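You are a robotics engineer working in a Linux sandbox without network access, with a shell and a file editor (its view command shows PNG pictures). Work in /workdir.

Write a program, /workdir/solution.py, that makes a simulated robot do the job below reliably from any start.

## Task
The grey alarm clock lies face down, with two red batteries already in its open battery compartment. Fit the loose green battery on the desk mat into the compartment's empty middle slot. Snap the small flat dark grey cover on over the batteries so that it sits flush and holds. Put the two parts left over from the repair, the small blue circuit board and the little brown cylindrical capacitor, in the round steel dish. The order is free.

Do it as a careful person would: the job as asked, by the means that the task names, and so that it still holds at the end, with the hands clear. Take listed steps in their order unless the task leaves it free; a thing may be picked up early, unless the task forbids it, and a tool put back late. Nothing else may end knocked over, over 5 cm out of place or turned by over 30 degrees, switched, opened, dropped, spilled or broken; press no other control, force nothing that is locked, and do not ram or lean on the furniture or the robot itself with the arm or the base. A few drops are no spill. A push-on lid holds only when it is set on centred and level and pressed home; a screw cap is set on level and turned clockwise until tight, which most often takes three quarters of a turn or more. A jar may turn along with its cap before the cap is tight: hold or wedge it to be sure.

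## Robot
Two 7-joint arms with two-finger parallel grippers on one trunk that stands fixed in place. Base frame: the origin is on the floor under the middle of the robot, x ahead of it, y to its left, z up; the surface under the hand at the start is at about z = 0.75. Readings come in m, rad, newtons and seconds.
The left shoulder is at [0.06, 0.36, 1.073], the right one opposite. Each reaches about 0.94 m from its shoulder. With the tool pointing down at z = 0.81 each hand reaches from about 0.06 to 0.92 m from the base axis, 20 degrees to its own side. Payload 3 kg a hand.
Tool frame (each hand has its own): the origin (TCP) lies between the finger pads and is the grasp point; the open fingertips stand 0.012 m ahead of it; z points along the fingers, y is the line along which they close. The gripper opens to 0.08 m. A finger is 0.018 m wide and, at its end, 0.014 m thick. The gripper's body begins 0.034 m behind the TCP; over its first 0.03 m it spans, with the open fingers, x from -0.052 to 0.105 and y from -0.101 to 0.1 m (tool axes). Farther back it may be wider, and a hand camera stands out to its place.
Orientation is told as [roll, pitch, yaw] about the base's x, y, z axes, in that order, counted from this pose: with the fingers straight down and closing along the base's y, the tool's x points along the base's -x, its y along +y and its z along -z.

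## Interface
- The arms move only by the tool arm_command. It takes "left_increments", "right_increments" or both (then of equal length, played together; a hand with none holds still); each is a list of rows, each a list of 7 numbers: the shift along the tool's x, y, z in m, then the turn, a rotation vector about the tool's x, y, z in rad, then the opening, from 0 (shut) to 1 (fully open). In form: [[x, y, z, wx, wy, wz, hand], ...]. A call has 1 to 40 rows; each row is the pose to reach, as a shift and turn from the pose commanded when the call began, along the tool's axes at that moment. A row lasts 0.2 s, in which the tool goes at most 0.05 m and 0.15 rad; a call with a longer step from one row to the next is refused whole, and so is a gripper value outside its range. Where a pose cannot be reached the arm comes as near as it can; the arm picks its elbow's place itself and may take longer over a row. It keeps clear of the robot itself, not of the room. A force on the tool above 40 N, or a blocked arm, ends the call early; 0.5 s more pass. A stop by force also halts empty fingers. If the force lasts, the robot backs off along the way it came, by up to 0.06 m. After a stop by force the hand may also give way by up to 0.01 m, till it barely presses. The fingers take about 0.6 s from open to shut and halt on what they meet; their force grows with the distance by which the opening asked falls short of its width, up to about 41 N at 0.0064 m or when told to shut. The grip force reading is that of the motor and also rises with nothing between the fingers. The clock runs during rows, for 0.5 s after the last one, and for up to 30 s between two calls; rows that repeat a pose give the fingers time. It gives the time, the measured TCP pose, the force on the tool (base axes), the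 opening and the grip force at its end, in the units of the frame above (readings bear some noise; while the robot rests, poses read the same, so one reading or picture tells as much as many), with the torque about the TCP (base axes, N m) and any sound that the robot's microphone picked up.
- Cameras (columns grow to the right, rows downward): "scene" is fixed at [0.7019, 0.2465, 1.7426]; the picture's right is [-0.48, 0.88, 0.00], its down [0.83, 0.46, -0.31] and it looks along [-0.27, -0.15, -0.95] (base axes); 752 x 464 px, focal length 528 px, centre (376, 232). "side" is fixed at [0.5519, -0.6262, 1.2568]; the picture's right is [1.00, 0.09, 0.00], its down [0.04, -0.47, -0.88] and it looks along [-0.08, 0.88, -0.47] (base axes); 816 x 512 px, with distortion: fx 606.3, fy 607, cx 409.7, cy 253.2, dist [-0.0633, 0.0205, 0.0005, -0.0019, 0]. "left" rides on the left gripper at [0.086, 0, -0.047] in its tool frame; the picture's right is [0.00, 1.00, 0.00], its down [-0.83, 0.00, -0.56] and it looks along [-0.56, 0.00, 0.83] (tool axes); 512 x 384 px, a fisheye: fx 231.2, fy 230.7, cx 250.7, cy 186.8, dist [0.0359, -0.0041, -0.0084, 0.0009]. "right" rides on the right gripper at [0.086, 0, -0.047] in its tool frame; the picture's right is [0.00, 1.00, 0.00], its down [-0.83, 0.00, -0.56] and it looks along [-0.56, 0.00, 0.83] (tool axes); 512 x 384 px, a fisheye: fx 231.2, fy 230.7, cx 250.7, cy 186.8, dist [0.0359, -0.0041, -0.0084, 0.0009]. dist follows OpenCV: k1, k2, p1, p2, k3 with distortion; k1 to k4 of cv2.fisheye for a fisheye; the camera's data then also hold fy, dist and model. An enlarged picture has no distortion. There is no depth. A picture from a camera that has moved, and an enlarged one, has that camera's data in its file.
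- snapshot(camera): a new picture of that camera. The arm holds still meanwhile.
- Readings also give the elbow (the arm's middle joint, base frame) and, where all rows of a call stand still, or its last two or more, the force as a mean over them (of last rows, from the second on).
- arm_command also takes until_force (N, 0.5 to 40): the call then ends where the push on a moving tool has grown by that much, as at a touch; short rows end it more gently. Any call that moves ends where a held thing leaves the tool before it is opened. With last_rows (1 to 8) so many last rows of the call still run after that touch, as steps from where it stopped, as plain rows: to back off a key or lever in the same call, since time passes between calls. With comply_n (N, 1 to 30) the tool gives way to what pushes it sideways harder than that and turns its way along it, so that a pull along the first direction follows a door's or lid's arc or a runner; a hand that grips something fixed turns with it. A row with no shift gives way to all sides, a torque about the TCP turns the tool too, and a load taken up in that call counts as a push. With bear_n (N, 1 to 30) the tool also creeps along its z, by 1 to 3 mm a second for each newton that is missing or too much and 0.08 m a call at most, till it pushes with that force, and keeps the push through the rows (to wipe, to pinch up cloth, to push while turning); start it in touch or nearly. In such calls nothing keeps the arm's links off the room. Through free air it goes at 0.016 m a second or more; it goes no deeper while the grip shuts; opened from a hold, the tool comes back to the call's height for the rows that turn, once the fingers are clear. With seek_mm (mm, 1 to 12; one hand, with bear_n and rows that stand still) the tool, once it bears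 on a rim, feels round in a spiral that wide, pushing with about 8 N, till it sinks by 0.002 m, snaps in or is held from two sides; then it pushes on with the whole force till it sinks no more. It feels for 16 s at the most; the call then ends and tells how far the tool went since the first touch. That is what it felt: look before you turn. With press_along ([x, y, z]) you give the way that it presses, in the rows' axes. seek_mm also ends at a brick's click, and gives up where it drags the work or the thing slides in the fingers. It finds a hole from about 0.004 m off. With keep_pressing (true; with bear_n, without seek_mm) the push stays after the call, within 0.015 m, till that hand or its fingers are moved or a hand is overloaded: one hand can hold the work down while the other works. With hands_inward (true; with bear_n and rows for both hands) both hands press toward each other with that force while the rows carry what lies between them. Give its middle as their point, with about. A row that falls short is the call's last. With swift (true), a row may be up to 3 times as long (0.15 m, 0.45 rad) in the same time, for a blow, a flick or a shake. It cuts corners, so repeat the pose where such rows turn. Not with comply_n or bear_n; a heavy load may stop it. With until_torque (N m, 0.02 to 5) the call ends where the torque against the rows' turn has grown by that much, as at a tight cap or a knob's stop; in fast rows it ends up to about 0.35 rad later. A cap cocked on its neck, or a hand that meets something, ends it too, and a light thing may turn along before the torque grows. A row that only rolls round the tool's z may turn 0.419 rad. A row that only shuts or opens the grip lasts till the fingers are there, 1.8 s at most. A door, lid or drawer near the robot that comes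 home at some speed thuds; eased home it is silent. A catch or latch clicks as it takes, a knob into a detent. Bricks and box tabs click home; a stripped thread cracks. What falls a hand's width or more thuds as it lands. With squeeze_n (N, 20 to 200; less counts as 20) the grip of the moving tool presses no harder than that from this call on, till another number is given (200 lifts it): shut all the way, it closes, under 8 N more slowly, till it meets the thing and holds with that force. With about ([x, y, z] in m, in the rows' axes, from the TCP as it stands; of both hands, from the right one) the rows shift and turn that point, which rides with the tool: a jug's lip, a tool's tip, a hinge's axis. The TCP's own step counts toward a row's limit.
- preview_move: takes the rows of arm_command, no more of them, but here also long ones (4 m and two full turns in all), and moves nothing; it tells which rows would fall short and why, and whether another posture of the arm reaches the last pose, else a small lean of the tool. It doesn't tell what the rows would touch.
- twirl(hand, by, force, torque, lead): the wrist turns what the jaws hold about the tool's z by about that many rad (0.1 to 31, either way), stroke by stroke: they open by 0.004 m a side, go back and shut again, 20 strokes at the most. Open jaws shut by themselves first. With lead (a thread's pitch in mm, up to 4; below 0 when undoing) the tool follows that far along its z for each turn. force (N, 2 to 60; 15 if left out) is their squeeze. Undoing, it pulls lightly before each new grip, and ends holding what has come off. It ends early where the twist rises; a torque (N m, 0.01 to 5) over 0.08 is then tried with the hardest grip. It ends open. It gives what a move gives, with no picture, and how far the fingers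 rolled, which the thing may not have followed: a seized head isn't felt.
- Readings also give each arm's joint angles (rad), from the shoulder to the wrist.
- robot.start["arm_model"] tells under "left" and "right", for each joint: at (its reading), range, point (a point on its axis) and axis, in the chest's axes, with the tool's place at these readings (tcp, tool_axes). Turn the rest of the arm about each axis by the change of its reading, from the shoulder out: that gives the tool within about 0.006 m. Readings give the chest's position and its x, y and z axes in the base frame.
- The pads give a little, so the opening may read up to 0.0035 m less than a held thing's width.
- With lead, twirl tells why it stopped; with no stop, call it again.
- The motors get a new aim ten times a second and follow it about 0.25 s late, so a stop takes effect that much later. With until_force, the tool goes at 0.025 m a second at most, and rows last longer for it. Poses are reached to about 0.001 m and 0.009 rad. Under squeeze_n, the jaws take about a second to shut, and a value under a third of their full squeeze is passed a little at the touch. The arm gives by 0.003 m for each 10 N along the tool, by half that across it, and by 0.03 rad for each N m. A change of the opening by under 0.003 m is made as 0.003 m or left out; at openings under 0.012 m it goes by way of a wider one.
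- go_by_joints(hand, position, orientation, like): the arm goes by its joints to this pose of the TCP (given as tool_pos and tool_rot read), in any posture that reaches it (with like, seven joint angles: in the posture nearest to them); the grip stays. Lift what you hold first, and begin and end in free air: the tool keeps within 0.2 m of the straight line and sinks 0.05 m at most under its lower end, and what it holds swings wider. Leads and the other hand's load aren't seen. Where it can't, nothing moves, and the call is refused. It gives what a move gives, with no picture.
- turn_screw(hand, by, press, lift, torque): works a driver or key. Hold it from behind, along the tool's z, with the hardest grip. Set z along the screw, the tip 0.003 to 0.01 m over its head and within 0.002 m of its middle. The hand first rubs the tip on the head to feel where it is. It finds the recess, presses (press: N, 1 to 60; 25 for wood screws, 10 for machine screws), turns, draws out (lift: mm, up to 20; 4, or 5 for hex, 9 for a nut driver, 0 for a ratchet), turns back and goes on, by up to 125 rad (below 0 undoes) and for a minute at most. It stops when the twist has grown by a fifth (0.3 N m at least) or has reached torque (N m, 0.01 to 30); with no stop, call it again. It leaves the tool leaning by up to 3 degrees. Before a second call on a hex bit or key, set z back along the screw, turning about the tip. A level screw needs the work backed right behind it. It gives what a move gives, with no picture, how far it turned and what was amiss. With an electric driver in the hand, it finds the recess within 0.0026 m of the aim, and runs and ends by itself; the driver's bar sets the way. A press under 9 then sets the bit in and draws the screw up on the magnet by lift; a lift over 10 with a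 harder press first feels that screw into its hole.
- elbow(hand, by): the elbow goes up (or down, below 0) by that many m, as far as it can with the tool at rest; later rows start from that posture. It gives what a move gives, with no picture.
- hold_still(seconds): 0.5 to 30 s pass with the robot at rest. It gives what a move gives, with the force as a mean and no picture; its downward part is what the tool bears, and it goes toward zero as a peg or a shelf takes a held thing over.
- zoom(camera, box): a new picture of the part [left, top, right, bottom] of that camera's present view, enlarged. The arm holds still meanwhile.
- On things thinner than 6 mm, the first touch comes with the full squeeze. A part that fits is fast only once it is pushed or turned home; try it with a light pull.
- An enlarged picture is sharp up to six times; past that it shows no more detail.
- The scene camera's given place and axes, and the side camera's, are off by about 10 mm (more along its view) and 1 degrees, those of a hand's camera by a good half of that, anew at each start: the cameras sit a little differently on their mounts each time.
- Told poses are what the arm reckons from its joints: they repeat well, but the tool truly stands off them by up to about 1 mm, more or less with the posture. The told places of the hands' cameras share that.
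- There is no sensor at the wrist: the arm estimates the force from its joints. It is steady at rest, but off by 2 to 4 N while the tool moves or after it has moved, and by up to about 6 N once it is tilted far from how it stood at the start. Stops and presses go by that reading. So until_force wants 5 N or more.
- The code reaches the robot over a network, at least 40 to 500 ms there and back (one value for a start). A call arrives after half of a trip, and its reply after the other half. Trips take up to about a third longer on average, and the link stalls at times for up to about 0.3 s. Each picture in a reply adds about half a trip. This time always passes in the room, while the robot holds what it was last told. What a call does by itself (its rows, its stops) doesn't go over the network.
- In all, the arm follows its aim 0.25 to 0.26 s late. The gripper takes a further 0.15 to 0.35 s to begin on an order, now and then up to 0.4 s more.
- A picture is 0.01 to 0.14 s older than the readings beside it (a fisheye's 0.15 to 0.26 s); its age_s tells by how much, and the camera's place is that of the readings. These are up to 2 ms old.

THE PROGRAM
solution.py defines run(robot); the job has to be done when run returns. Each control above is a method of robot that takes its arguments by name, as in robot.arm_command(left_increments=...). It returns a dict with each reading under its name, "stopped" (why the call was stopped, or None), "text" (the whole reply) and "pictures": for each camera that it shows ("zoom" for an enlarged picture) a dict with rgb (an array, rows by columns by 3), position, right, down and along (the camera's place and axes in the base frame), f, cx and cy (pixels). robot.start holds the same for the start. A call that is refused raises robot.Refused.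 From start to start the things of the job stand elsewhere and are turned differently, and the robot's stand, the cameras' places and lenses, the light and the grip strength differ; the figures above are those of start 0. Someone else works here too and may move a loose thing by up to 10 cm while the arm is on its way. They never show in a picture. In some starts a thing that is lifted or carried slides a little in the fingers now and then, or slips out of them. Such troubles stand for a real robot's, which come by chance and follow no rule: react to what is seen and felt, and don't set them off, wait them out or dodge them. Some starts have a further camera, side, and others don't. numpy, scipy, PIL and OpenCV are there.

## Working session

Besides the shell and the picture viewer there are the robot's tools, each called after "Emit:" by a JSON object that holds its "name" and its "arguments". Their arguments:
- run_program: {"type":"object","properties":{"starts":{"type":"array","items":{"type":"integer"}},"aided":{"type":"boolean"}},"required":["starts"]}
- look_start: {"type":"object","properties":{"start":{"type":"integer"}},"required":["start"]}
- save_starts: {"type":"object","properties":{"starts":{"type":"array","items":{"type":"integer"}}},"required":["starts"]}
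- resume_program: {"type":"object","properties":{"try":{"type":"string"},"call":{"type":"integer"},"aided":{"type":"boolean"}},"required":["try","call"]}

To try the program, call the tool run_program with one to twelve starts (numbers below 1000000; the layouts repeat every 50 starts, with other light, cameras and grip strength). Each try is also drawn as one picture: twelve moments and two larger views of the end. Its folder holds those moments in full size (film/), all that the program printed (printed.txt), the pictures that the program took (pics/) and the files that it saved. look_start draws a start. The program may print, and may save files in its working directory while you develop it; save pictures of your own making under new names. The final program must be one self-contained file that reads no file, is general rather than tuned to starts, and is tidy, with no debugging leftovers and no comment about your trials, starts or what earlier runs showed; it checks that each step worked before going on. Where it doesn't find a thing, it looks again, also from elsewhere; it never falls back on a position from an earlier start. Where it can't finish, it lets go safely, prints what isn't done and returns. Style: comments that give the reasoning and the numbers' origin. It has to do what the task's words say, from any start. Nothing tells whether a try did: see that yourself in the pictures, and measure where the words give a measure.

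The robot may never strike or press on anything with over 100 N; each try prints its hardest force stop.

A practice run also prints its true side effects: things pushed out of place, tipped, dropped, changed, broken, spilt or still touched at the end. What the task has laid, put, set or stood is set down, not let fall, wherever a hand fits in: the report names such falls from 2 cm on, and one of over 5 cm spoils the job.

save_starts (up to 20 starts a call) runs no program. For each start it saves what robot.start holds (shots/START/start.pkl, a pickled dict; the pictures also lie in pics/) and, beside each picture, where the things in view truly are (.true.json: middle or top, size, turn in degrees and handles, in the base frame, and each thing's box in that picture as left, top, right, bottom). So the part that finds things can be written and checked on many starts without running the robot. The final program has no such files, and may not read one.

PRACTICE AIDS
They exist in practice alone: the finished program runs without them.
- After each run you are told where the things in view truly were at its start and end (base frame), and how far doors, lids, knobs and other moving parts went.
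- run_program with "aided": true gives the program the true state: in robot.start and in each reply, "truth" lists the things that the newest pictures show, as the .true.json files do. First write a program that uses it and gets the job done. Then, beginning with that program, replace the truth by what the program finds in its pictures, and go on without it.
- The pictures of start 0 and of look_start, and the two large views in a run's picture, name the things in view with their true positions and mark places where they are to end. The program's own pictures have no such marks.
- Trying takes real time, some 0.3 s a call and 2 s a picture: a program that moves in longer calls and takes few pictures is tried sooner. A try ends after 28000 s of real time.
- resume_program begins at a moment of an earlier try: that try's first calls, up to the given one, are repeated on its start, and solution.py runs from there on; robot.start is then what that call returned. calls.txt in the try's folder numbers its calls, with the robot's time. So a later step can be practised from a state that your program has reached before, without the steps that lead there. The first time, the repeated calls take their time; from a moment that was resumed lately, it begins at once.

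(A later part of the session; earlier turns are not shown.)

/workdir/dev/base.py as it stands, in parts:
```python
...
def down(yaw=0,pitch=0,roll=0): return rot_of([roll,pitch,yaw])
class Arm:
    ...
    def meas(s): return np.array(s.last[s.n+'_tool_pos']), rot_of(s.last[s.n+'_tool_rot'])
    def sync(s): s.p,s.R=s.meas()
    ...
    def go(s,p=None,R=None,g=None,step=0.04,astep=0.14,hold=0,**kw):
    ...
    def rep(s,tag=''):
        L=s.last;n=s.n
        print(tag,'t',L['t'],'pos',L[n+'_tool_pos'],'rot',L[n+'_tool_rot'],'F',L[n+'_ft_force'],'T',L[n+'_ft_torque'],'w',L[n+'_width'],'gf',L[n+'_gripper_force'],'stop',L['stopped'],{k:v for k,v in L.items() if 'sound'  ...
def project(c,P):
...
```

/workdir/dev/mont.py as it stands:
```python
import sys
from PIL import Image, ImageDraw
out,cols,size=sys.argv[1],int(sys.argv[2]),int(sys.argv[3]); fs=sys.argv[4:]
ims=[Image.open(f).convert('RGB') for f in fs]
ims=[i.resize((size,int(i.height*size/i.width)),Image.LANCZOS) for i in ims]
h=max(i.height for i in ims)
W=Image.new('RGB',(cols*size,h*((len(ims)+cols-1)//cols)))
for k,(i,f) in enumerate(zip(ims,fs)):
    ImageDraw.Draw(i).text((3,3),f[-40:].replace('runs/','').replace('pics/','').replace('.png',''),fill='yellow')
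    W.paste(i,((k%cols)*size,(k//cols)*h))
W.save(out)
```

View /workdir/tmp/a.png

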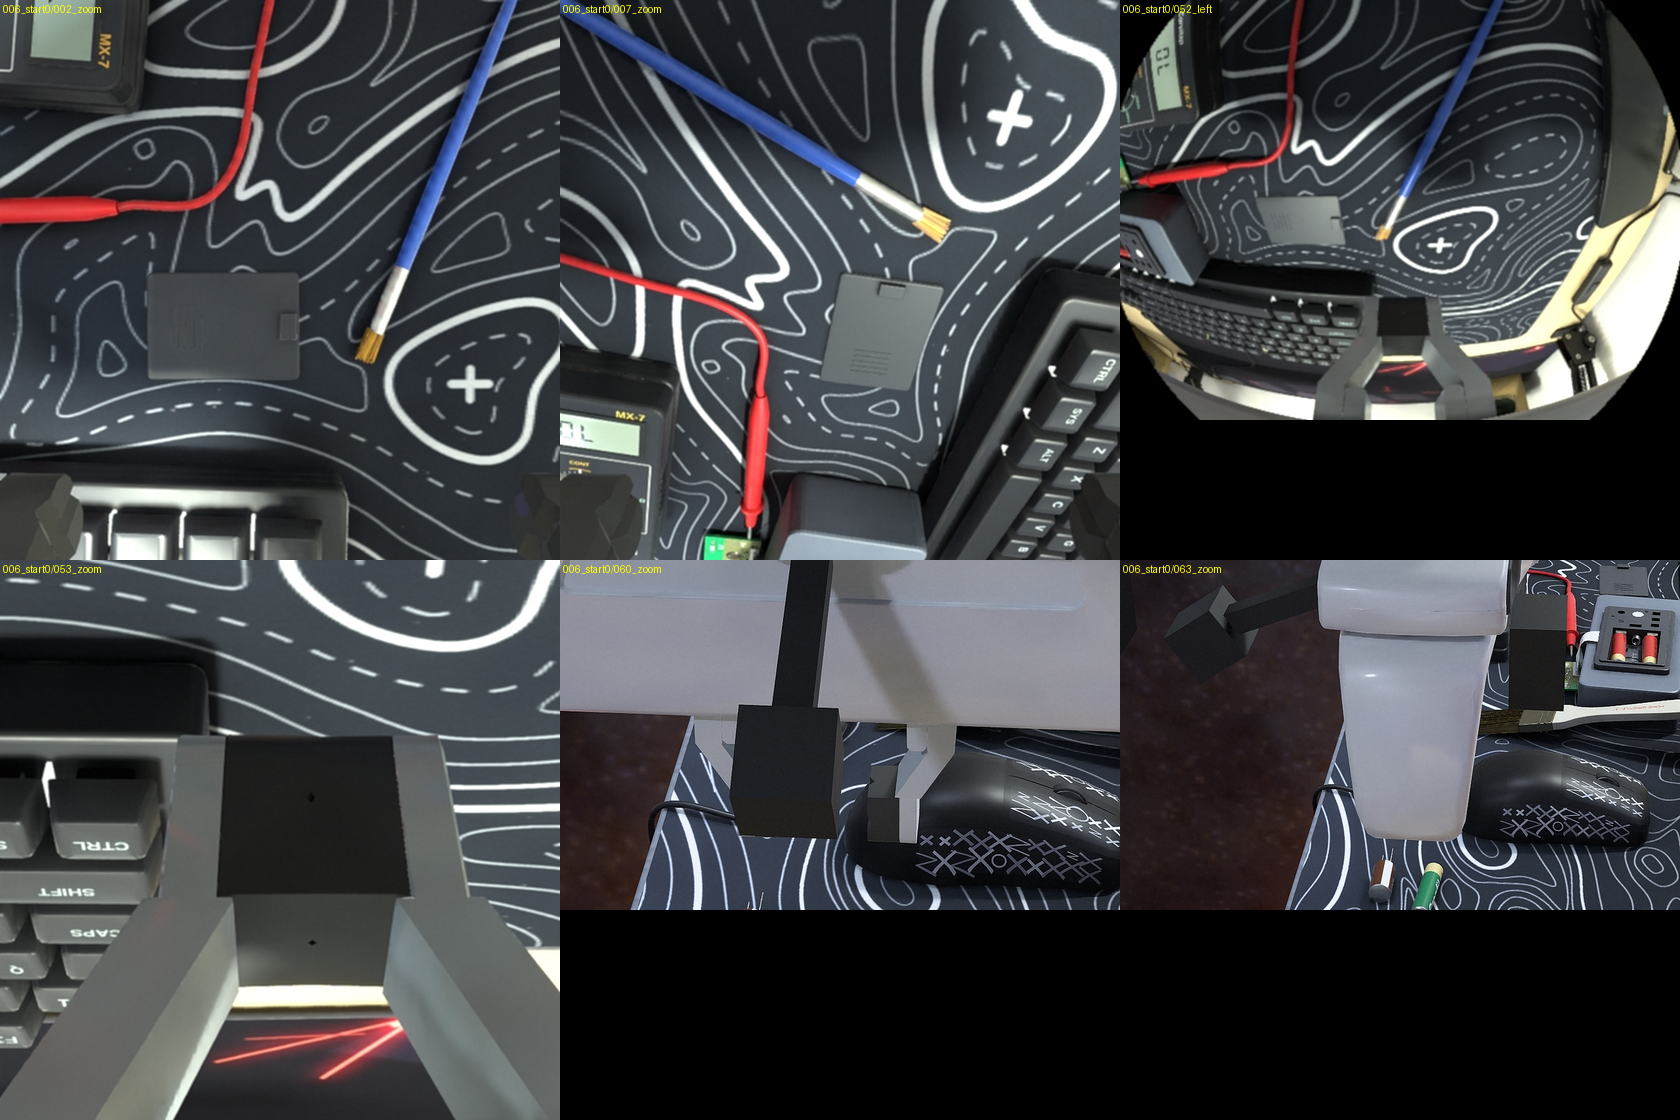

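```bash
cd /workdir; cat > dev/cal1.py <<'E'
import sys,time; sys.path.insert(0,'dev')
from base import *
from scipy.optimize import least_squares
def axes(c):
    M=np.stack([c['right'],c['down'],c['along']],1); u,_,vt=np.linalg.svd(M); return u@vt
def fixed(c,x):
    A=axes(c); B=A@Rot.from_rotvec(x[3:6]).as_matrix()
    d=dict(c); d['position']=c['position']+A@x[:3]; d['right'],d['down'],d['along']=B.T
    if len(x)>6: d['f']=c['f']*(1+x[6])
    return d
def hit(c,uv,z):
    r=np.stack([(uv[:,0]-c['cx'])/c['f'],(uv[:,1]-c['cy'])/c['f'],np.ones(len(uv))],1)@np.stack([c['right'],c['down'],c['along']])
    return c['position']+r*((z-c['position'][2])/r[:,2])[:,None]
def ortho(c,cen,z,half,res,yaw=0):
    n=int(2*half/res); g=(np.arange(n)-(n-1)/2)*res
    X,Y=np.meshgrid(g,g,indexing='ij')
    co,si=np.cos(yaw),np.sin(yaw)
    P=np.stack([cen[0]+co*X-si*Y,cen[1]+si*X+co*Y,np.full_like(X,z)],-1)
    uv=project(c,P.reshape(-1,3)).reshape(n,n,2).astype(np.float32)
    return cv2.remap(c['rgb'],uv[...,0],uv[...,1],cv2.INTER_LINEAR),uv
def calibrate(pics,z0=0.753,free_f=False,verbose=True):
    x=np.zeros(7 if free_f else 6); z=z0
    cen=hit(pics[0],np.array([[256.,256.]]),z)[0]
    sift=cv2.SIFT_create(1500); F=[]
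    for c in pics:
        im,uv=ortho(c,cen,z,0.12,0.0004)
        g=cv2.cvtColor(im,cv2.COLOR_RGB2GRAY)
        m=((uv>8)&(uv<504)).all(-1).astype(np.uint8)
        k,d=sift.detectAndCompute(g,m)
        pt=np.array([p.pt for p in k],np.float32)
        px=np.stack([cv2.remap(uv[...,i],pt[:,:1],pt[:,1:],cv2.INTER_LINEAR)[:,0] for i in (0,1)],1)
        F.append((pt*0.0004,px.astype(float),d))
    M=[]
    for i in range(len(pics)):
        for j in range(i):
            mask=(np.linalg.norm(F[i][0][:,None]-F[j][0][None],axis=2)<0.03).astype(np.uint8)
            mm=cv2.BFMatcher().knnMatch(F[i][2],F[j][2],2,mask)
            mm=[m[0] for m in mm if len(m)==2 and m[0].distance<0.7*m[1].distance]
            a=np.array([m.queryIdx for m in mm]);b=np.array([m.trainIdx for m in mm])
            if len(a)<10: continue
            H,inl=cv2.findHomography(F[i][0][a],F[j][0][b],cv2.RANSAC,0.0004); inl=inl[:,0]>0
            M.append((i,j,F[i][1][a[inl]],F[j][1][b[inl]]))
    def res(v):
        C=[fixed(c,v[:-1]) for c in pics]
        return np.concatenate([(hit(C[i],a,v[-1])-hit(C[j],b,v[-1]))[:,:2].ravel() for i,j,a,b in M])*1000
    s=least_squares(res,np.append(x,z),loss='soft_l1',f_scale=0.3,x_scale=0.001)
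    if verbose: print('n',[len(m[2]) for m in M][:8],'x',np.round(s.x*1000,2),'rms',np.sqrt(np.mean(s.fun**2)).round(3))
    return s.x
if __name__=='__main__':
    L=pickle.load(open(sys.argv[1],'rb'))
    for n in('left','right'):
        P=[z for a,z,_ in L if a==n]
        t=time.time(); calibrate(P); print(time.time()-t)
        calibrate(P,free_f=True)
        for sub in ([0,1,2,3],[0,1,5,6],[1,2,3,5,6],[0,2,6],[0,7,8,4],[1,3,5]):
            print(sub,end=' '); calibrate([P[i] for i in sub])
E
python3 dev/cal1.py tmp/calib0.pkl
```

```text
n [96, 84, 90, 196, 96, 100, 66, 120] x [ -1.99  -1.42   6.05  -3.52  -4.67  16.25 753.17] rms 0.466
1.453047275543213
n [96, 84, 90, 196, 96, 100, 66, 120] x [ -1.97  -1.45   5.85  -3.68  -4.67  15.94   8.31 753.09] rms 0.462
[0, 1, 2, 3] n [96, 84, 90, 196, 96, 100] x [ 3.5000e-01 -9.1000e-01  9.6620e+01 -1.0600e+00 -1.9580e+01  4.1810e+01
  7.5323e+02] rms 0.399
[0, 1, 5, 6] n [96, 169, 114, 71, 102, 106] x [  0.87  -1.48  68.82  -5.94 -18.91  35.83 753.41] rms 0.351
[1, 2, 3, 5, 6] n [102, 110, 115, 126, 115, 198, 106, 58] x [  0.78  -1.42 106.27  -3.98 -20.86  42.5  752.87] rms 0.366
[0, 2, 6] n [84, 71, 45] x [ 1.620e+00 -1.200e-01  1.583e+02  2.000e-01 -4.317e+01  1.236e+02
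  7.545e+02] rms 0.328
[0, 7, 8, 4] n [70, 94, 64, 66, 100, 89] x [ -2.23  -1.45   5.45  -3.02  -5.73  12.99 753.09] rms 0.502
[1, 3, 5] n [110, 126, 198] x [-2.7000e-01 -1.1200e+00  2.0040e+02  6.1321e+02  2.1221e+02  4.4395e+02
  7.5259e+02] rms 0.094
n [158, 158, 135, 258, 158, 149, 96, 138] x [ 2.6100e+00 -8.6700e+00 -3.7000e-01 -2.6300e+00  5.0000e-02 -2.3100e+00
  7.5365e+02] rms 0.294
1.536330223083496
n [158, 158, 135, 258, 158, 149, 96, 138] x [ 2.6100e+00 -8.6900e+00 -4.0000e-01 -2.7800e+00  2.0000e-02 -2.2900e+00
  2.9500e+00  7.5363e+02] rms 0.294
[0, 1, 2, 3] n [158, 158, 135, 258, 158, 149] x [  1.21  -3.13 138.7   -3.45  -6.     4.87 754.71] rms 0.153
[0, 1, 5, 6] n [158, 221, 138, 146, 144, 138] x [  2.21  -4.85 102.5   -4.41  -6.94   9.52 753.99] rms 0.14
[1, 2, 3, 5, 6] n [150, 176, 172, 141, 149, 224, 146, 122] x [  2.19  -5.78  77.    -4.17  -3.92   2.84 754.17] rms 0.208
[0, 2, 6] n [158, 146, 128] x [  2.58  -5.86  65.53  -1.88  -5.22   5.47 754.33] rms 0.12
[0, 7, 8, 4] n [120, 111, 102, 96, 115, 97] x [ 2.3700e+00 -9.1300e+00 -6.0000e-01 -2.6900e+00  1.2000e-01 -6.0000e-01
  7.5334e+02] rms 0.206
[1, 3, 5] n [176, 141, 224] x [  1.93  -5.4   86.56  -4.08  -3.     8.94 753.93] rms 0.12
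```

```bash
cd /workdir; python3 - <<'E'
import re
s=open('dev/cal1.py').read()
old=s[s.index("    def res(v):"):s.index("if __name__")]
new='''    n=len(pics); k=len(x)+1
    def res(v):
        C=[fixed(fixed(c,v[:k-1]),v[k+6*i:k+6*i+6]) for i,c in enumerate(pics)]
        r=[(project(C[j],hit(C[i],a,v[k-1]))-b).ravel()/0.5 for i,j,a,b in M]
        return np.concatenate(r+[v[k:]/np.tile([3e-4]*3+[1e-3]*3,n),v[:6]/([0.006]*3+[0.012]*3)])
    s=least_squares(res,np.concatenate([x,[z],np.zeros(6*n)]),loss='soft_l1',f_scale=1.5,x_scale=0.001)
    np.set_printoptions(suppress=True,linewidth=150)
    cov=np.linalg.inv(s.jac.T@s.jac)
    if verbose: print('x',np.round(s.x[:k]*1000,2),'sd',np.round(np.sqrt(np.diag(cov))[:k]*1000,2),'med',np.median(np.abs(s.fun)).round(3)*.5)
    if verbose and n>8 and not free_f: print(np.round(s.x[k:].reshape(-1,6)*1000,2))
    return s.x[:k]
'''
open('dev/cal1.py','w').write(s.replace(old,new))
E
python3 dev/cal1.py tmp/calib0.pkl
```

```text
x [ -2.3   -1.01   5.27  -3.21  -1.47   2.95 753.84] sd [0.18 0.2  0.74 0.53 0.61 1.05 0.37] med 0.1145
[[-0.21  0.35  0.39  2.01 -0.97  0.19]
 [ 0.19 -0.11 -0.41 -1.88  1.4   0.28]
 [ 0.47  0.02 -0.11  1.29  0.03  2.48]
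 [-0.46 -0.14 -0.23  2.17  0.17 -0.09]
 [-0.39 -0.25 -0.02 -1.2   1.55 -0.99]
 [ 0.01 -0.38  0.48 -1.37 -2.65 -0.76]
 [ 0.24  0.02 -0.09 -1.21 -1.25 -0.72]
 [-0.02  0.59  0.24 -1.5   0.01  0.13]
 [ 0.51 -0.07 -0.3   0.94  0.41  2.04]
 [-0.29  0.15  0.16  1.1   0.37 -0.97]]
4.528513669967651
x [ -2.29  -1.     5.25  -3.22  -1.48   2.98   1.56 753.92] sd [0.18 0.2  0.74 0.54 0.6  1.05 0.57 0.37] med 0.115
[0, 1, 2, 3] x [ -2.5   -0.9    0.83  -2.23  -0.8    2.85 754.14] sd [0.33 0.33 6.02 0.76 0.93 1.91 0.59] med 0.1205
[0, 1, 5, 6] x [ -2.01  -0.69   0.88  -4.32  -2.92   3.38 754.47] sd [0.33 0.35 6.02 0.77 0.95 1.99 0.67] med 0.131
[1, 2, 3, 5, 6] x [ -2.24  -0.99   0.86  -3.15  -2.05   3.34 754.04] sd [0.24 0.23 6.02 0.71 0.79 1.65 0.51] med 0.116
[0, 2, 6] x [ -2.04  -0.77   0.51  -2.17  -2.66   3.29 754.21] sd [0.36 0.42 6.   0.9  1.45 2.76 0.81] med 0.1165
[0, 7, 8, 4] x [ -2.78  -0.79   5.42  -3.26  -1.33   3.48 753.81] sd [0.46 0.47 0.87 0.82 1.44 1.88 0.56] med 0.126
[1, 3, 5] x [ -2.4   -0.93   0.88  -2.22  -2.62   4.92 754.08] sd [0.25 0.24 6.03 0.96 0.83 2.28 0.8 ] med 0.1265
x [  2.85  -8.48  -0.45  -3.11  -0.14  -1.64 754.09] sd [0.15 0.17 0.72 0.43 0.55 1.01 0.33] med 0.1015
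[[-0.08  0.06  0.09  0.95  0.44 -0.4 ]
 [ 0.07  0.04 -0.02 -1.72  0.16  1.51]
 [ 0.06  0.07 -0.04  1.8  -0.52  1.98]
 [ 0.05  0.18  0.02  2.51  0.49  0.16]
 [ 0.12 -0.15  0.01 -0.37  0.3  -1.2 ]
 [-0.09  0.04  0.2  -0.64 -1.9  -0.92]
 [ 0.12 -0.14 -0.02 -1.3  -1.55 -0.11]
 [-0.19  0.25  0.22 -0.8  -0.71  0.84]
 [ 0.09 -0.1  -0.36  0.26  1.83  0.13]
 [-0.17 -0.27 -0.15  0.24  1.12 -1.56]]
3.796729326248169
x [  2.85  -8.46  -0.46  -3.07  -0.17  -1.61   0.69 754.14] sd [0.15 0.17 0.72 0.44 0.54 1.   0.44 0.33] med 0.1015
[0, 1, 2, 3] x [  2.88  -8.35   0.39  -2.08   0.07  -1.19 754.15] sd [0.28 0.36 6.   0.77 0.8  1.66 0.54] med 0.101
[0, 1, 5, 6] x [  2.86  -8.36   0.39  -3.92  -0.52  -2.11 754.32] sd [0.29 0.36 5.99 0.68 0.94 1.82 0.54] med 0.097
[1, 2, 3, 5, 6] x [  2.85  -8.2    0.47  -2.95  -0.65  -1.61 754.65] sd [0.21 0.32 6.   0.72 0.85 1.6  0.5 ] med 0.088
[0, 2, 6] x [  2.8   -8.26   0.35  -2.33  -0.3   -2.74 754.36] sd [0.31 0.46 5.99 0.82 1.16 2.26 0.73] med 0.088
[0, 7, 8, 4] x [  2.3   -8.55  -0.31  -3.09   0.63  -2.08 753.86] sd [0.42 0.4  0.85 0.66 1.13 1.66 0.52] med 0.1155
[1, 3, 5] x [  2.86  -8.2    0.36  -2.69  -0.67  -0.05 754.48] sd [0.24 0.32 6.   0.94 0.8  2.11 0.74] med 0.0965
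```

```bash
cd /workdir; cat > dev/geo.py <<'E'
import sys,json,glob; sys.path.insert(0,'dev')
from cal1 import *
from PIL import Image
def load(f):
    c=json.load(open(f[:-4]+'.json')); c={k:(np.array(v) if isinstance(v,list) else v) for k,v in c.items()}
    c['rgb']=np.array(Image.open(f).convert('RGB')); return c
XL=np.array([-2.3,-1.01,5.27,-3.21,-1.47,2.95])/1000
def tri(obs):
    A=np.zeros((3,3));b=np.zeros(3)
    for c,uv in obs:
        r=np.array([(uv[0]-c['cx'])/c['f'],(uv[1]-c['cy'])/c['f'],1])@np.stack([c['right'],c['down'],c['along']]); r/=np.linalg.norm(r)
        M=np.eye(3)-np.outer(r,r);A+=M;b+=M@c['position']
    return np.linalg.solve(A,b)
def grid(im,res,step=5):
    n=im.shape[0]; im=im.copy()
    for k in range(-60,61,step):
        p=int(round((n-1)/2+k/1000/res))
        if 0<=p<n:
            im[:8,p]=(255,255,0); im[p,:8]=(255,255,0); im[n//2-3:n//2+3,p]=(0,255,255); im[p,n//2-3:n//2+3]=(0,255,255)
            cv2.putText(im,str(k),(p-8,20),0,.35,(255,255,0)); cv2.putText(im,str(k),(10,p+4),0,.35,(255,255,0))
    return im
if __name__=='__main__':
    C=[fixed(load(f),XL) for f in sorted(glob.glob('runs/005_start0/pics/*zoom.png'))]
    k=512/500
    def T(*o): 
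        P=tri([(C[i],(u*k,v*k)) for i,u,v in o]); d=P-[0.603,0.275,0]; a=np.radians(-5)
        return np.round([1000*(d[0]*np.cos(a)+d[1]*np.sin(a)),1000*(-d[0]*np.sin(a)+d[1]*np.cos(a)),1000*P[2]],1)
    print('corner ++',T((0,474,387),(1,452,373),(2,175,418)))
    print('corner -+',T((0,474,121),(1,487,177),(2,449,368)))
    print('corner +-',T((0,77,387),(1,93,374),(3,72,340)))
    print('corner --',T((0,77,121),(1,65,177),(3,333,421)))
    print('contact top near inner',T((0,106,226),(1,103,251)), 'outer',T((0,83,226),(1,80,251)))
    print('plus mark',T((0,225,253),(2,240,124),(3,271,209)))
    print('spring tip',T((0,424,254),(1,423,250)))
    a=grid(ortho(C[0],[0.603,0.275],0.7925,0.04,0.0001,np.radians(-5))[0],0.0001)
    b=grid(ortho(C[0],[0.603,0.275],0.7855,0.04,0.0001,np.radians(-5))[0],0.0001)
    Image.fromarray(np.hstack([a,b])).save('tmp/a.png')
    def T2(*o): return np.round(1000*(tri([(C[i],(u*k,v*k)) for i,u,v in o])-[0.6,0.47,0]),1)
    print('tab',T2((4,424,219),(5,421,245)),'rib',T2((4,126,200),(5,117,226)))
E
python3 dev/geo.py
```

```text
corner ++ [ 16.8  26.3 792. ]
corner -+ [-18.1  26.1 792.4]
corner +- [ -1.2 -22.1 803.1]
corner -- [ -8.7 -21.1 799.2]
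contact top near inner [ -4.6 -22.4 789.1] outer [ -4.6 -25.4 789.1]
plus mark [ -1.1  -6.7 780.6]
spring tip [-4.000e-01  2.120e+01  7.845e+02]
tab [ -5.   21.8 756.7] rib [ -8.1 -21.3 755.2]
```

View /workdir/tmp/a.png

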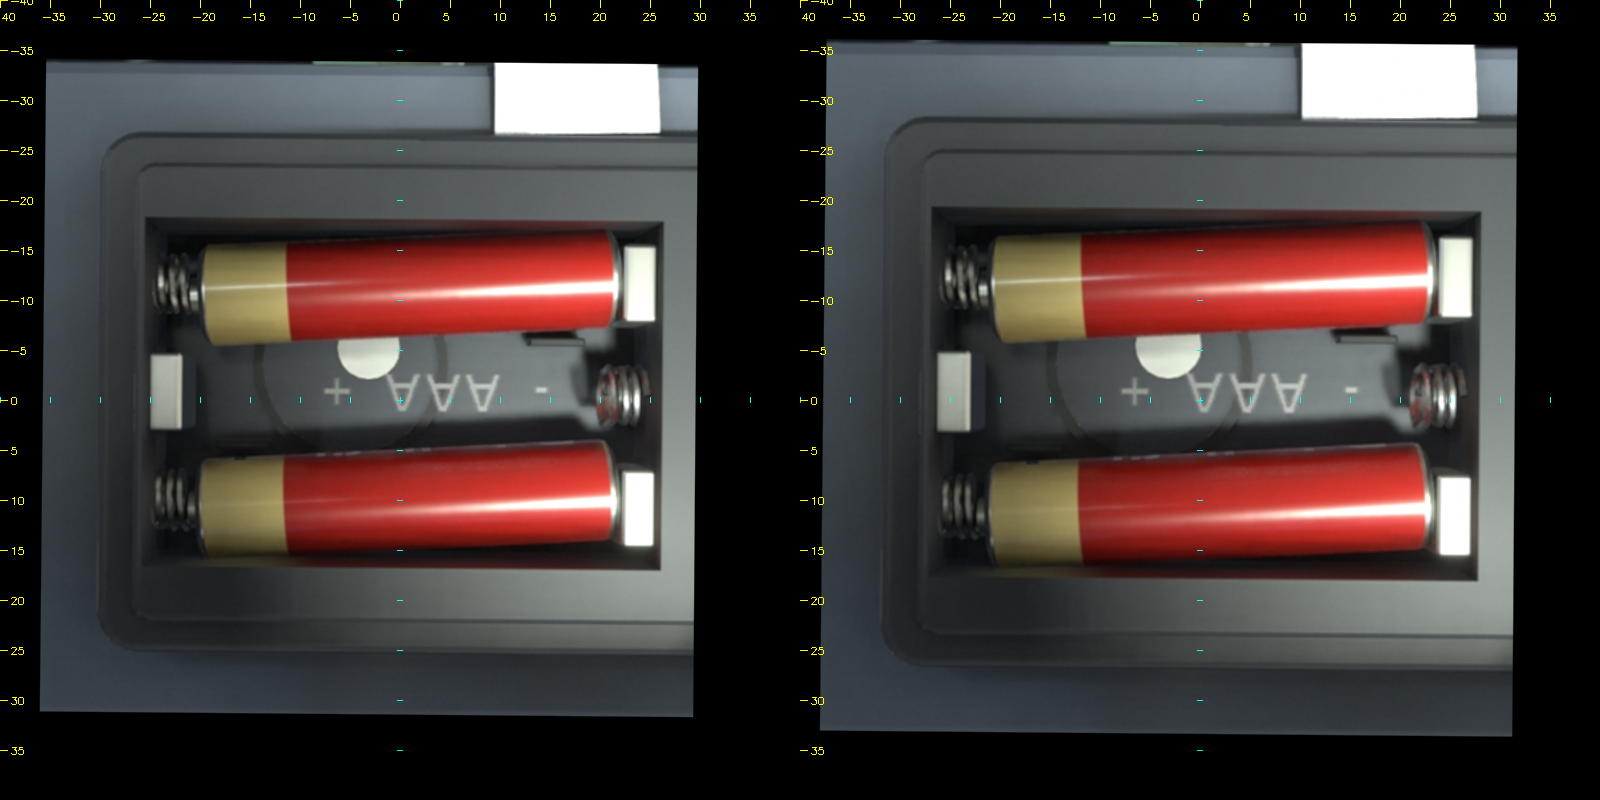

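```bash
cd /workdir; cat >> dev/base.py <<'E'
def tell(r,*names):
    for t in r.get('truth',[]):
        if any(n in t['name'] for n in names): print('   ',t['name'],t.get('centre'),'yaw',t.get('yaw'),'tilt',t.get('tilt'),t.get('now',''))
def zoom_tool(robot,A,off=(0,0,0.01),half=70):
    c=dict(robot.start['pictures'][A.n]) if A.n in robot.start['pictures'] else None
    d=np.array(off)-[0.086,0,-0.047]; x,y,z=d[1],d@[-.83,0,-.56],d@[-.56,0,.83]
    r=np.hypot(x,y); th=np.arctan2(r,z); u,v=250.7+231*th*x/r,186.8+231*th*y/r
    rr=robot.zoom(camera=A.n,box=[u-half,v-half,u+half,v+half]); tell(rr,'small battery','cover','spring','alarm')
    return rr
def unit(a): return np.array([np.cos(a),np.sin(a),0])
Z=np.array([0,0,1.])
E
cat > dev/e4.py <<'E'
def run(robot):
    L=Arm(robot,'left'); Rr=Arm(robot,'right'); d=np.radians
    cap=np.array([0.453,0.028,0.7665])
    Rr.go(cap+Z*0.05,down(d(91)),g=0.0155/0.08); Rr.go(cap,step=0.01); Rr.rep('at cap')
    Rr.go(g=0,squeeze_n=20); Rr.rep('grip')
    Rr.go(cap+Z*0.06); Rr.go([0.70,-0.04,0.83],down(d(45))); Rr.go([0.70,-0.04,0.78]); Rr.go([0.70,-0.04,0.762],step=0.002,until_force=5); Rr.rep('dish')
    Rr.go(g=0.3); Rr.go(Rr.p+Z*0.15); Rr.go([0.45,-0.35,1.05],down(0))
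    b=np.array([0.480,0.022,0.758])+unit(d(84))*0.011
    L.go([b[0],b[1],0.85],down(d(0)),g=0.3); L.go(None,down(d(84))); L.rep('over'); print(L.last['text'])
    L.go([b[0],b[1],0.775]); L.go([b[0],b[1],0.76],step=0.002,until_force=5); L.rep('mat')
    L.go(L.p+Z*0.002); L.rep('up')
    zoom_tool(robot,L)
    L.go(g=0,squeeze_n=40); L.rep('grip')
    zoom_tool(robot,L)
    L.go(L.p+Z*0.07); zoom_tool(robot,L)
    s=np.array([0.6024,0.2753,0.792]); a=unit(d(84.7))
    L.go(s-a*0.011+Z*0.045,down(d(-95.3))); L.rep('over slot'); zoom_tool(robot,L)
E
cat dev/base.py dev/e4.py > solution.py
```

```text
(no output)
```

Emit:
{"name": "run_program", "arguments": {"starts": [0], "aided": true}}

```text
start 0: the program ran to its end; ended at 37 s after 22 calls; force stops 0; side effects: cell new is still touched; picture: runs/007_start0/film.png
truly, at the start (base frame, m): small battery middle [0.48, 0.022, 0.758], turned 84.0 degrees; centre clock battery slot top [0.603, 0.275, 0.779], turned -95.0 degrees; alarm clock middle [0.605, 0.296, 0.772], turned -95.0 degrees; salvaged circuit board middle [0.534, -0.113, 0.757], turned 132.0 degrees; steel parts dish middle [0.702, -0.04, 0.774], turned -86.0 degrees; capacitor middle [0.453, 0.037, 0.759], turned -89.0 degrees; test lead plug middle [0.486, 0.34, 0.787], turned -5.0 degrees; range dial middle [0.481, 0.375, 0.783], turned to 135.0 degrees (shut 0.0, open 270.0); test lead plug middle [0.485, 0.326, 0.787], turned -5.0 degrees; space key middle [0.667, 0.375, 0.782], slid to -0.0 (shut 0.0, open 0.004); alt key middle [0.669, 0.447, 0.782], slid to -0.0 (shut 0.0, open 0.004); v key middle [0.687, 0.396, 0.782], slid to -0.0 (shut 0.0, open 0.004); c key middle [0.688, 0.415, 0.782], slid to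 -0.0 (shut 0.0, open 0.004); sys key middle [0.67, 0.47, 0.782], slid to -0.0 (shut 0.0, open 0.004); menu mouse button middle [0.585, 0.094, 0.775], slid to -0.0 (shut 0.0, open 0.001); b key middle [0.686, 0.377, 0.782], slid to -0.0 (shut 0.0, open 0.004)
truly, at the end (base frame, m): small battery middle [0.602, 0.275, 0.827], turned -95.0 degrees; centre clock battery slot top [0.603, 0.275, 0.779], turned -95.0 degrees; alarm clock middle [0.605, 0.296, 0.772], turned -95.0 degrees; salvaged circuit board middle [0.534, -0.113, 0.757], turned 132.0 degrees; steel parts dish middle [0.702, -0.04, 0.774], turned -86.0 degrees; capacitor middle [0.706, -0.034, 0.773], turned -135.0 degrees; small battery middle [0.591, 0.277, 0.785], turned -92.0 degrees; small battery middle [0.614, 0.274, 0.785], turned -92.0 degrees; near battery spring middle [0.589, 0.252, 0.784], slid to 0.0013 (shut 0.0, open 0.003); rear battery spring middle [0.612, 0.25, 0.784], slid to 0.0013 (shut 0.0, open 0.003); ribbon cable middle [0.567, 0.296, 0.777], its own corners [[0.564, 0.304, 0.762], [0.564, 0.287, 0.762], [0.577, 0.287, 0.788], [0.578, 0.304, 0.788]], 53% lying open; menu key middle [0.663, 0.256, 0.782], slid to -0.0 (shut 0.0, open 0.004); fn key middle [0.664, 0.28, 0.782], slid to -0.0 (shut 0.0, open 0.004); contour desk mat middle [0.6, 0.25, 0.751], turned -90.0 degrees; second ctrl key middle [0.663, 0.232, 0.782], slid to -0.0 (shut 0.0, open 0.004); flat brush middle [0.579, 0.206, 0.774], turned 171.0 degrees
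truly, parts that move: range dial turns from 0 (shut) to 270 (open) degrees: 135 at the start, 135 to 135 on the way, 135 at the end; space key slides from 0 (shut) to 4 (open) mm: -0 at the start, -0 to -0 on the way, -0 at the end; alt key slides from 0 (shut) to 4 (open) mm: -0 at the start, -0 to -0 on the way, -0 at the end; v key slides from 0 (shut) to 4 (open) mm: -0 at the start, -0 to -0 on the way, -0 at the end; c key slides from 0 (shut) to 4 (open) mm: -0 at the start, -0 to -0 on the way, -0 at the end; sys key slides from 0 (shut) to 4 (open) mm: -0 at the start, -0 to -0 on the way, -0 at the end; menu mouse button slides from 0 (shut) to 1 (open) mm: -0 at the start, -0 to -0 on the way, -0 at the end; b key slides from 0 (shut) to 4 (open) mm: -0 at the start, -0 to -0 on the way, -0 at the end
 3 (right hand): the force on the tool changed by as much as was asked; the commanded pose now lies on the row's line, as far along as the tool got {}
over t 23.6 pos [0.4817, 0.0334, 0.8505] rot [-0.002, -0.002, 1.47] F [-1.3, 0.3, -0.2] T [-0.08, 0.1, -0.11] w 0.0241 gf 0.1 stop None {}
t: 23.6
left_tool_pos: [0.4817, 0.0334, 0.8505]
left_tool_rot: [-0.002, -0.002, 1.47]
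left_ft_force: [-1.3, 0.3, -0.2]
left_ft_torque: [-0.08, 0.1, -0.11]
left_width: 0.0241
left_gripper_force: 0.1
left_joint angles: [0.78, 0.326, -0.117, 2.283, 0.068, 0.534, 2.08]
left_elbow: [0.194, 0.2411, 1.346]
right_tool_pos: [0.4491, -0.3518, 1.0485]
right_tool_rot: [0.004, -0.002, 0.002]
right_ft_force: [-0.4, -1.8, 2.1]
right_ft_torque: [0.2, -0.17, -0.07]
right_width: 0.0244
right_gripper_force: 0.0
right_joint angles: [0.175, -0.468, -0.147, 2.602, -0.075, 1.002, 0.08]
right_elbow: [-0.006, -0.3841, 1.3919]
left joints allow a turn about the tool's z of: [6.283, -0.698]
chest position: [-0.0, -0.0005, 1.0729]
chest axes: [[1.0, 0.0, 0.0001], [0.0, 1.0, 0.0003], [-0.0001, -0.0003, 1.0]]
mat t 26.8 pos [0.4816, 0.034, 0.7654] rot [0.0, -0.002, 1.466] F [-1.7, 1.2, 0.7] T [-0.31, -0.07, 0.15] w 0.0241 gf 0.0 stop stopped in row 7 (left hand): the force on the tool changed by as much as was asked; the commanded pose now lies on the row's line, as far along as the tool got {}
up t 28.4 pos [0.4805, 0.0336, 0.7674] rot [0.0, -0.002, 1.464] F [-2.7, 1.7, -2.0] T [0.01, -0.3, 0.08] w 0.0241 gf 0.0 stop None {}
    small battery [0.481, 0.022, 0.758] yaw 85.0 tilt 30 
    alarm clock [0.605, 0.296, 0.772] yaw -95.0 tilt 0 
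grip t 29.8 pos [0.4805, 0.0336, 0.767] rot [0.0, -0.002, 1.464] F [-2.7, 1.1, 0.0] T [0.1, -0.3, 0.14] w 0.009 gf 41.2 stop None {}
    small battery [0.479, 0.022, 0.759] yaw 84.0 tilt 30 
    alarm clock [0.605, 0.296, 0.772] yaw -95.0 tilt 0 
    small battery [0.479, 0.021, 0.829] yaw 84.0 tilt 30 
    alarm clock [0.605, 0.296, 0.772] yaw -95.0 tilt 0 
over slot t 36.4 pos [0.6009, 0.2634, 0.8357] rot [-0.002, -0.004, -1.66] F [-1.5, 0.1, -1.3] T [-0.2, -0.05, 0.05] w 0.009 gf 40.9 stop None {}
    small battery [0.602, 0.275, 0.827] yaw -95.0 tilt 30 
    alarm clock [0.605, 0.296, 0.772] yaw -95.0 tilt 0 
    small battery [0.591, 0.277, 0.785] yaw -92.0 tilt 0 
    small battery [0.614, 0.274, 0.785] yaw -92.0 tilt 1 
    near battery spring [0.589, 0.252, 0.784] yaw None tilt None 0.0013
    rear battery spring [0.612, 0.25, 0.784] yaw None tilt None 0.0013
```

```bash
cd /workdir; head -4 runs/007_start0/printed.txt | cut -c1-220; python3 dev/mont.py tmp/a.png 4 450 runs/007_start0/pics/*zoom.png
```

```text
at cap t 4.8 pos [0.4534, 0.0286, 0.7667] rot [0.0, 0.004, 1.583] F [-1.7, 1.2, 0.6] T [-0.06, -0.21, 0.12] w 0.0155 gf 0.1 stop None {}
grip t 6.0 pos [0.4535, 0.0285, 0.7668] rot [0.0, 0.004, 1.583] F [-1.7, 1.1, 0.4] T [-0.05, -0.22, 0.13] w 0.0113 gf 17.6 stop None {}
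dish t 11.4 pos [0.7005, -0.0397, 0.7805] rot [-0.002, 0.004, 0.785] F [-0.7, -2.1, 2.7] T [0.19, -0.22, 0.09] w 0.0113 gf 18.2 stop stopped in row 3 (right hand): the force on the tool changed by as much as was asked; t
over t 23.6 pos [0.4817, 0.0334, 0.8505] rot [-0.002, -0.002, 1.47] F [-1.3, 0.3, -0.2] T [-0.08, 0.1, -0.11] w 0.0241 gf 0.1 stop None {}
```

View /workdir/tmp/a.png

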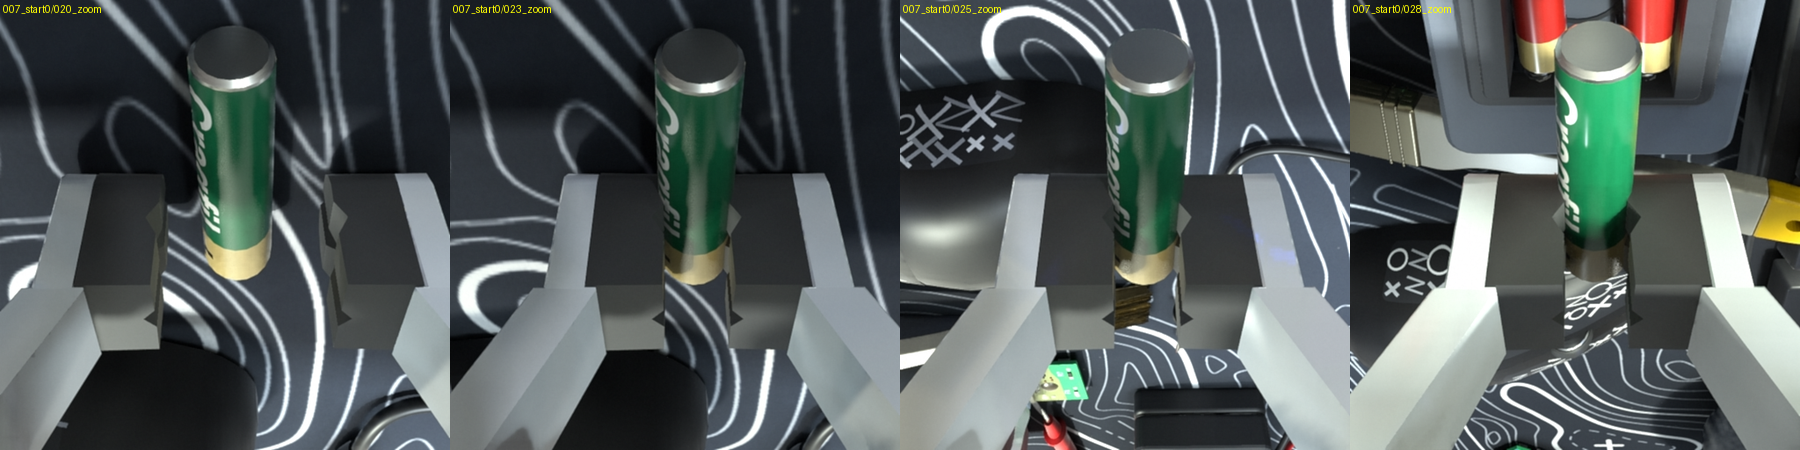

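```bash
cd /workdir; cat > dev/e5.py <<'E'
def run(robot):
    L=Arm(robot,'left'); Rr=Arm(robot,'right'); d=np.radians
    s=np.array([0.6024,0.2753,0.]); a=unit(d(84.7))
    Mt=np.array([0.0337,0,0.0083])
    def pose(Ma,Mz,th):
        R=down(d(-95.3),pitch=-d(th)); return s+a*Ma/1000+Z*Mz-R@Mt,R
    def fine(p,R):
        L.go(p,R,step=0.01)
        for i in range(2):
            L.sync(); L.go(p,R); L.rep('fine'); print('   err',np.round((L.meas()[0]-p)*1000,2))
    # observer
    R=down(d(55),pitch=d(28-55.9)); cam=s+Z*0.79-(R@np.array([-0.56,0,0.83]))*0.3
    Rr.go(cam-R@np.array([0.086,0,-0.047]),R); Rr.rep('obs')
    def obs(): 
        r=robot.zoom(camera='right',box=[250-42,187-42,250+42,187+42]); tell(r,'small battery','spring')
    fine(*pose(18,0.800,20)); zoom_tool(robot,L); obs()
    L.go(*pose(18,0.7865,20),step=0.004); L.rep('down'); zoom_tool(robot,L); obs()
    L.go(*pose(21,0.7865,20),step=0.001); L.rep('to spring'); zoom_tool(robot,L); obs()
    L.go(g=0.0135/0.08,hold=3); L.rep('open'); zoom_tool(robot,L); obs()
    L.go(L.p+Z*0.03,step=0.01); obs()
    R=down(d(-95.3),pitch=d(90-55.9)); cam=s+Z*0.79-(R@np.array([-0.56,0,0.83]))*0.13
    L.go(cam-R@np.array([0.086,0,-0.047]),R); r=robot.zoom(camera='left',box=[250-60,187-60,250+60,187+60]); tell(r,'small battery','spring')
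E
cat dev/base.py dev/e5.py > solution.py; tail -3 runs/007_start0/calls.txt
```

```text
20 31.1 s zoom
21 36.4 s arm_command
22 36.5 s zoom
```

Emit:
{"name": "resume_program", "arguments": {"try": "runs/007_start0", "call": 22, "aided": true}}

```text
start 0: the program ran to its end; ended at 56 s after 19 calls; force stops 0; side effects: none; picture: runs/008_start0/film.png
truly, at the start (base frame, m): small battery middle [0.48, 0.022, 0.758], turned 84.0 degrees; centre clock battery slot top [0.603, 0.275, 0.779], turned -95.0 degrees; alarm clock middle [0.605, 0.296, 0.772], turned -95.0 degrees; salvaged circuit board middle [0.534, -0.113, 0.757], turned 132.0 degrees; steel parts dish middle [0.702, -0.04, 0.774], turned -86.0 degrees; capacitor middle [0.453, 0.037, 0.759], turned -89.0 degrees; test lead plug middle [0.486, 0.34, 0.787], turned -5.0 degrees; range dial middle [0.481, 0.375, 0.783], turned to 135.0 degrees (shut 0.0, open 270.0); test lead plug middle [0.485, 0.326, 0.787], turned -5.0 degrees; space key middle [0.667, 0.375, 0.782], slid to -0.0 (shut 0.0, open 0.004); alt key middle [0.669, 0.447, 0.782], slid to -0.0 (shut 0.0, open 0.004); v key middle [0.687, 0.396, 0.782], slid to -0.0 (shut 0.0, open 0.004); c key middle [0.688, 0.415, 0.782], slid to -0.0 (shut 0.0, open 0.004); sys key middle [0.67, 0.47, 0.782], slid to -0.0 (shut 0.0, open 0.004); menu mouse button middle [0.585, 0.094, 0.775], slid to -0.0 (shut 0.0, open 0.001); b key middle [0.686, 0.377, 0.782], slid to -0.0 (shut 0.0, open 0.004)
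truly, at the end (base frame, m): small battery middle [0.602, 0.271, 0.79], turned -95.0 degrees; centre clock battery slot top [0.602, 0.274, 0.779], turned -96.0 degrees; alarm clock middle [0.604, 0.295, 0.772], turned -96.0 degrees; salvaged circuit board middle [0.534, -0.113, 0.757], turned 132.0 degrees; steel parts dish middle [0.702, -0.04, 0.774], turned -86.0 degrees; capacitor middle [0.706, -0.034, 0.773], turned -135.0 degrees; rear battery spring middle [0.611, 0.249, 0.784], slid to 0.0012 (shut 0.0, open 0.003); near battery spring middle [0.588, 0.251, 0.784], slid to 0.0012 (shut 0.0, open 0.003); small battery middle [0.613, 0.273, 0.785], turned -95.0 degrees; small battery middle [0.591, 0.276, 0.785], turned -94.0 degrees; flat brush middle [0.579, 0.206, 0.774], turned 171.0 degrees; centre battery spring middle [0.605, 0.297, 0.784], slid to -0.0 (shut 0.0, open 0.003); second ctrl key middle [0.663, 0.232, 0.782], slid to -0.0 (shut 0.0, open 0.004); contour desk mat middle [0.6, 0.25, 0.751], turned -90.0 degrees; menu key middle [0.663, 0.256, 0.782], slid to -0.0 (shut 0.0, open 0.004); ribbon cable middle [0.566, 0.296, 0.778], its own corners [[0.564, 0.305, 0.762], [0.564, 0.288, 0.762], [0.576, 0.287, 0.788], [0.578, 0.304, 0.788]], 49% lying open
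truly, parts that move: range dial turns from 0 (shut) to 270 (open) degrees: 135 at the start, 135 to 135 on the way, 135 at the end; space key slides from 0 (shut) to 4 (open) mm: -0 at the start, -0 to -0 on the way, -0 at the end; alt key slides from 0 (shut) to 4 (open) mm: -0 at the start, -0 to -0 on the way, -0 at the end; v key slides from 0 (shut) to 4 (open) mm: -0 at the start, -0 to -0 on the way, -0 at the end; c key slides from 0 (shut) to 4 (open) mm: -0 at the start, -0 to -0 on the way, -0 at the end; sys key slides from 0 (shut) to 4 (open) mm: -0 at the start, -0 to -0 on the way, -0 at the end; menu mouse button slides from 0 (shut) to 1 (open) mm: -0 at the start, -0 to -0 on the way, -0 at the end; b key slides from 0 (shut) to 4 (open) mm: -0 at the start, -0 to -0 on the way, -0 at the end
ry [0.602, 0.271, 0.79] yaw -96.0 tilt 33 
    small battery [0.614, 0.275, 0.785] yaw -92.0 tilt 1 
    small battery [0.591, 0.277, 0.785] yaw -92.0 tilt 0 
    centre battery spring [0.605, 0.299, 0.784] yaw None tilt None -0.0
down t 46.7 pos [0.6014, 0.2651, 0.8066] rot [-0.002, -0.345, -1.663] F [-0.6, 0.8, -1.3] T [0.09, 0.12, 0.07] w 0.0099 gf 0.7 stop None {}
    small battery [0.602, 0.272, 0.79] yaw -95.0 tilt 33 
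    alarm clock [0.604, 0.296, 0.772] yaw -96.0 tilt 0 
    small battery [0.613, 0.274, 0.785] yaw -93.0 tilt 0 
    small battery [0.59, 0.277, 0.785] yaw -94.0 tilt 0 
    small battery [0.603, 0.271, 0.79] yaw -95.0 tilt 35 
    small battery [0.613, 0.273, 0.785] yaw -94.0 tilt 0 
    small battery [0.591, 0.276, 0.785] yaw -94.0 tilt 0 
to spring t 48.2 pos [0.6017, 0.2676, 0.8065] rot [0.0, -0.344, -1.663] F [-1.5, -0.2, 2.7] T [-0.06, -0.02, 0.08] w 0.0087 gf 1.1 stop None {}
    small battery [0.602, 0.271, 0.79] yaw -95.0 tilt 32 
    alarm clock [0.604, 0.295, 0.772] yaw -96.0 tilt 0 
    small battery [0.613, 0.273, 0.785] yaw -95.0 tilt 0 
    small battery [0.591, 0.276, 0.785] yaw -94.0 tilt 0 
    small battery [0.602, 0.271, 0.79] yaw -95.0 tilt 32 
    small battery [0.613, 0.273, 0.785] yaw -95.0 tilt 0 
    small battery [0.591, 0.276, 0.785] yaw -94.0 tilt 0 
open t 50.2 pos [0.6017, 0.2678, 0.8066] rot [0.0, -0.344, -1.663] F [-1.6, 0.4, 0.0] T [-0.04, -0.04, 0.08] w 0.0137 gf 0.1 stop None {}
    small battery [0.602, 0.271, 0.79] yaw -95.0 tilt 33 
    alarm clock [0.604, 0.295, 0.772] yaw -96.0 tilt 0 
    small battery [0.613, 0.273, 0.785] yaw -95.0 tilt 0 
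    small battery [0.591, 0.276, 0.785] yaw -94.0 tilt 0 
    small battery [0.602, 0.271, 0.79] yaw -95.0 tilt 33 
    small battery [0.613, 0.273, 0.785] yaw -95.0 tilt 0 
    small battery [0.591, 0.276, 0.785] yaw -94.0 tilt 0 
    small battery [0.602, 0.271, 0.79] yaw -95.0 tilt 33 
    small battery [0.613, 0.273, 0.785] yaw -95.0 tilt 0 
    small battery [0.591, 0.276, 0.785] yaw -94.0 tilt 0 
    centre battery spring [0.605, 0.297, 0.784] yaw None tilt None -0.0
    small battery [0.602, 0.271, 0.79] yaw -95.0 tilt 33 
    rear battery spring [0.611, 0.249, 0.784] yaw None tilt None 0.0012
    near battery spring [0.588, 0.251, 0.784] yaw None tilt None 0.0012
    small battery [0.613, 0.273, 0.785] yaw -95.0 tilt 0 
    small battery [0.591, 0.276, 0.785] yaw -94.0 tilt 0 
    centre battery spring [0.605, 0.297, 0.784] yaw None tilt None -0.0
```

```bash
cd /workdir; head -22 runs/008_start0/printed.txt | cut -c1-160; python3 dev/mont.py tmp/a.png 5 400 $(ls runs/008_start0/pics/*zoom.png | tail -10)
```

```text
obs t 40.6 pos [0.5069, 0.1318, 0.9315] rot [0.005, -0.478, 0.946] F [-0.8, -1.6, 1.2] T [0.01, -0.1, 0.16] w 0.0244 gf 0.1 stop None {}
fine t 43.1 pos [0.6013, 0.2645, 0.8193] rot [0.004, -0.353, -1.663] F [-0.1, -1.7, -1.5] T [0.23, 0.04, -0.06] w 0.0098 gf 0.1 stop None {}
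   err [-0.1  -0.02 -0.03]
fine t 43.9 pos [0.6013, 0.2645, 0.8192] rot [-0.003, -0.345, -1.661] F [0.7, -2.2, -1.3] T [0.32, 0.13, -0.05] w 0.0098 gf 0.0 stop None {}
   err [-0.1  -0.02 -0.13]
    small battery [0.602, 0.271, 0.79] yaw -96.0 tilt 33 
    alarm clock [0.605, 0.296, 0.772] yaw -95.0 tilt 0 
    small battery [0.614, 0.275, 0.785] yaw -92.0 tilt 1 
    small battery [0.591, 0.277, 0.785] yaw -92.0 tilt 0 
    small battery [0.602, 0.271, 0.79] yaw -96.0 tilt 33 
    small battery [0.614, 0.275, 0.785] yaw -92.0 tilt 1 
    small battery [0.591, 0.277, 0.785] yaw -92.0 tilt 0 
    centre battery spring [0.605, 0.299, 0.784] yaw None tilt None -0.0
down t 46.7 pos [0.6014, 0.2651, 0.8066] rot [-0.002, -0.345, -1.663] F [-0.6, 0.8, -1.3] T [0.09, 0.12, 0.07] w 0.0099 gf 0.7 stop None {}
    small battery [0.602, 0.272, 0.79] yaw -95.0 tilt 33 
    alarm clock [0.604, 0.296, 0.772] yaw -96.0 tilt 0 
    small battery [0.613, 0.274, 0.785] yaw -93.0 tilt 0 
    small battery [0.59, 0.277, 0.785] yaw -94.0 tilt 0 
    small battery [0.603, 0.271, 0.79] yaw -95.0 tilt 35 
    small battery [0.613, 0.273, 0.785] yaw -94.0 tilt 0 
    small battery [0.591, 0.276, 0.785] yaw -94.0 tilt 0 
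to spring t 48.2 pos [0.6017, 0.2676, 0.8065] rot [0.0, -0.344, -1.663] F [-1.5, -0.2, 2.7] T [-0.06, -0.02, 0.08] w 0.0087 gf 1.1 stop None {}
```

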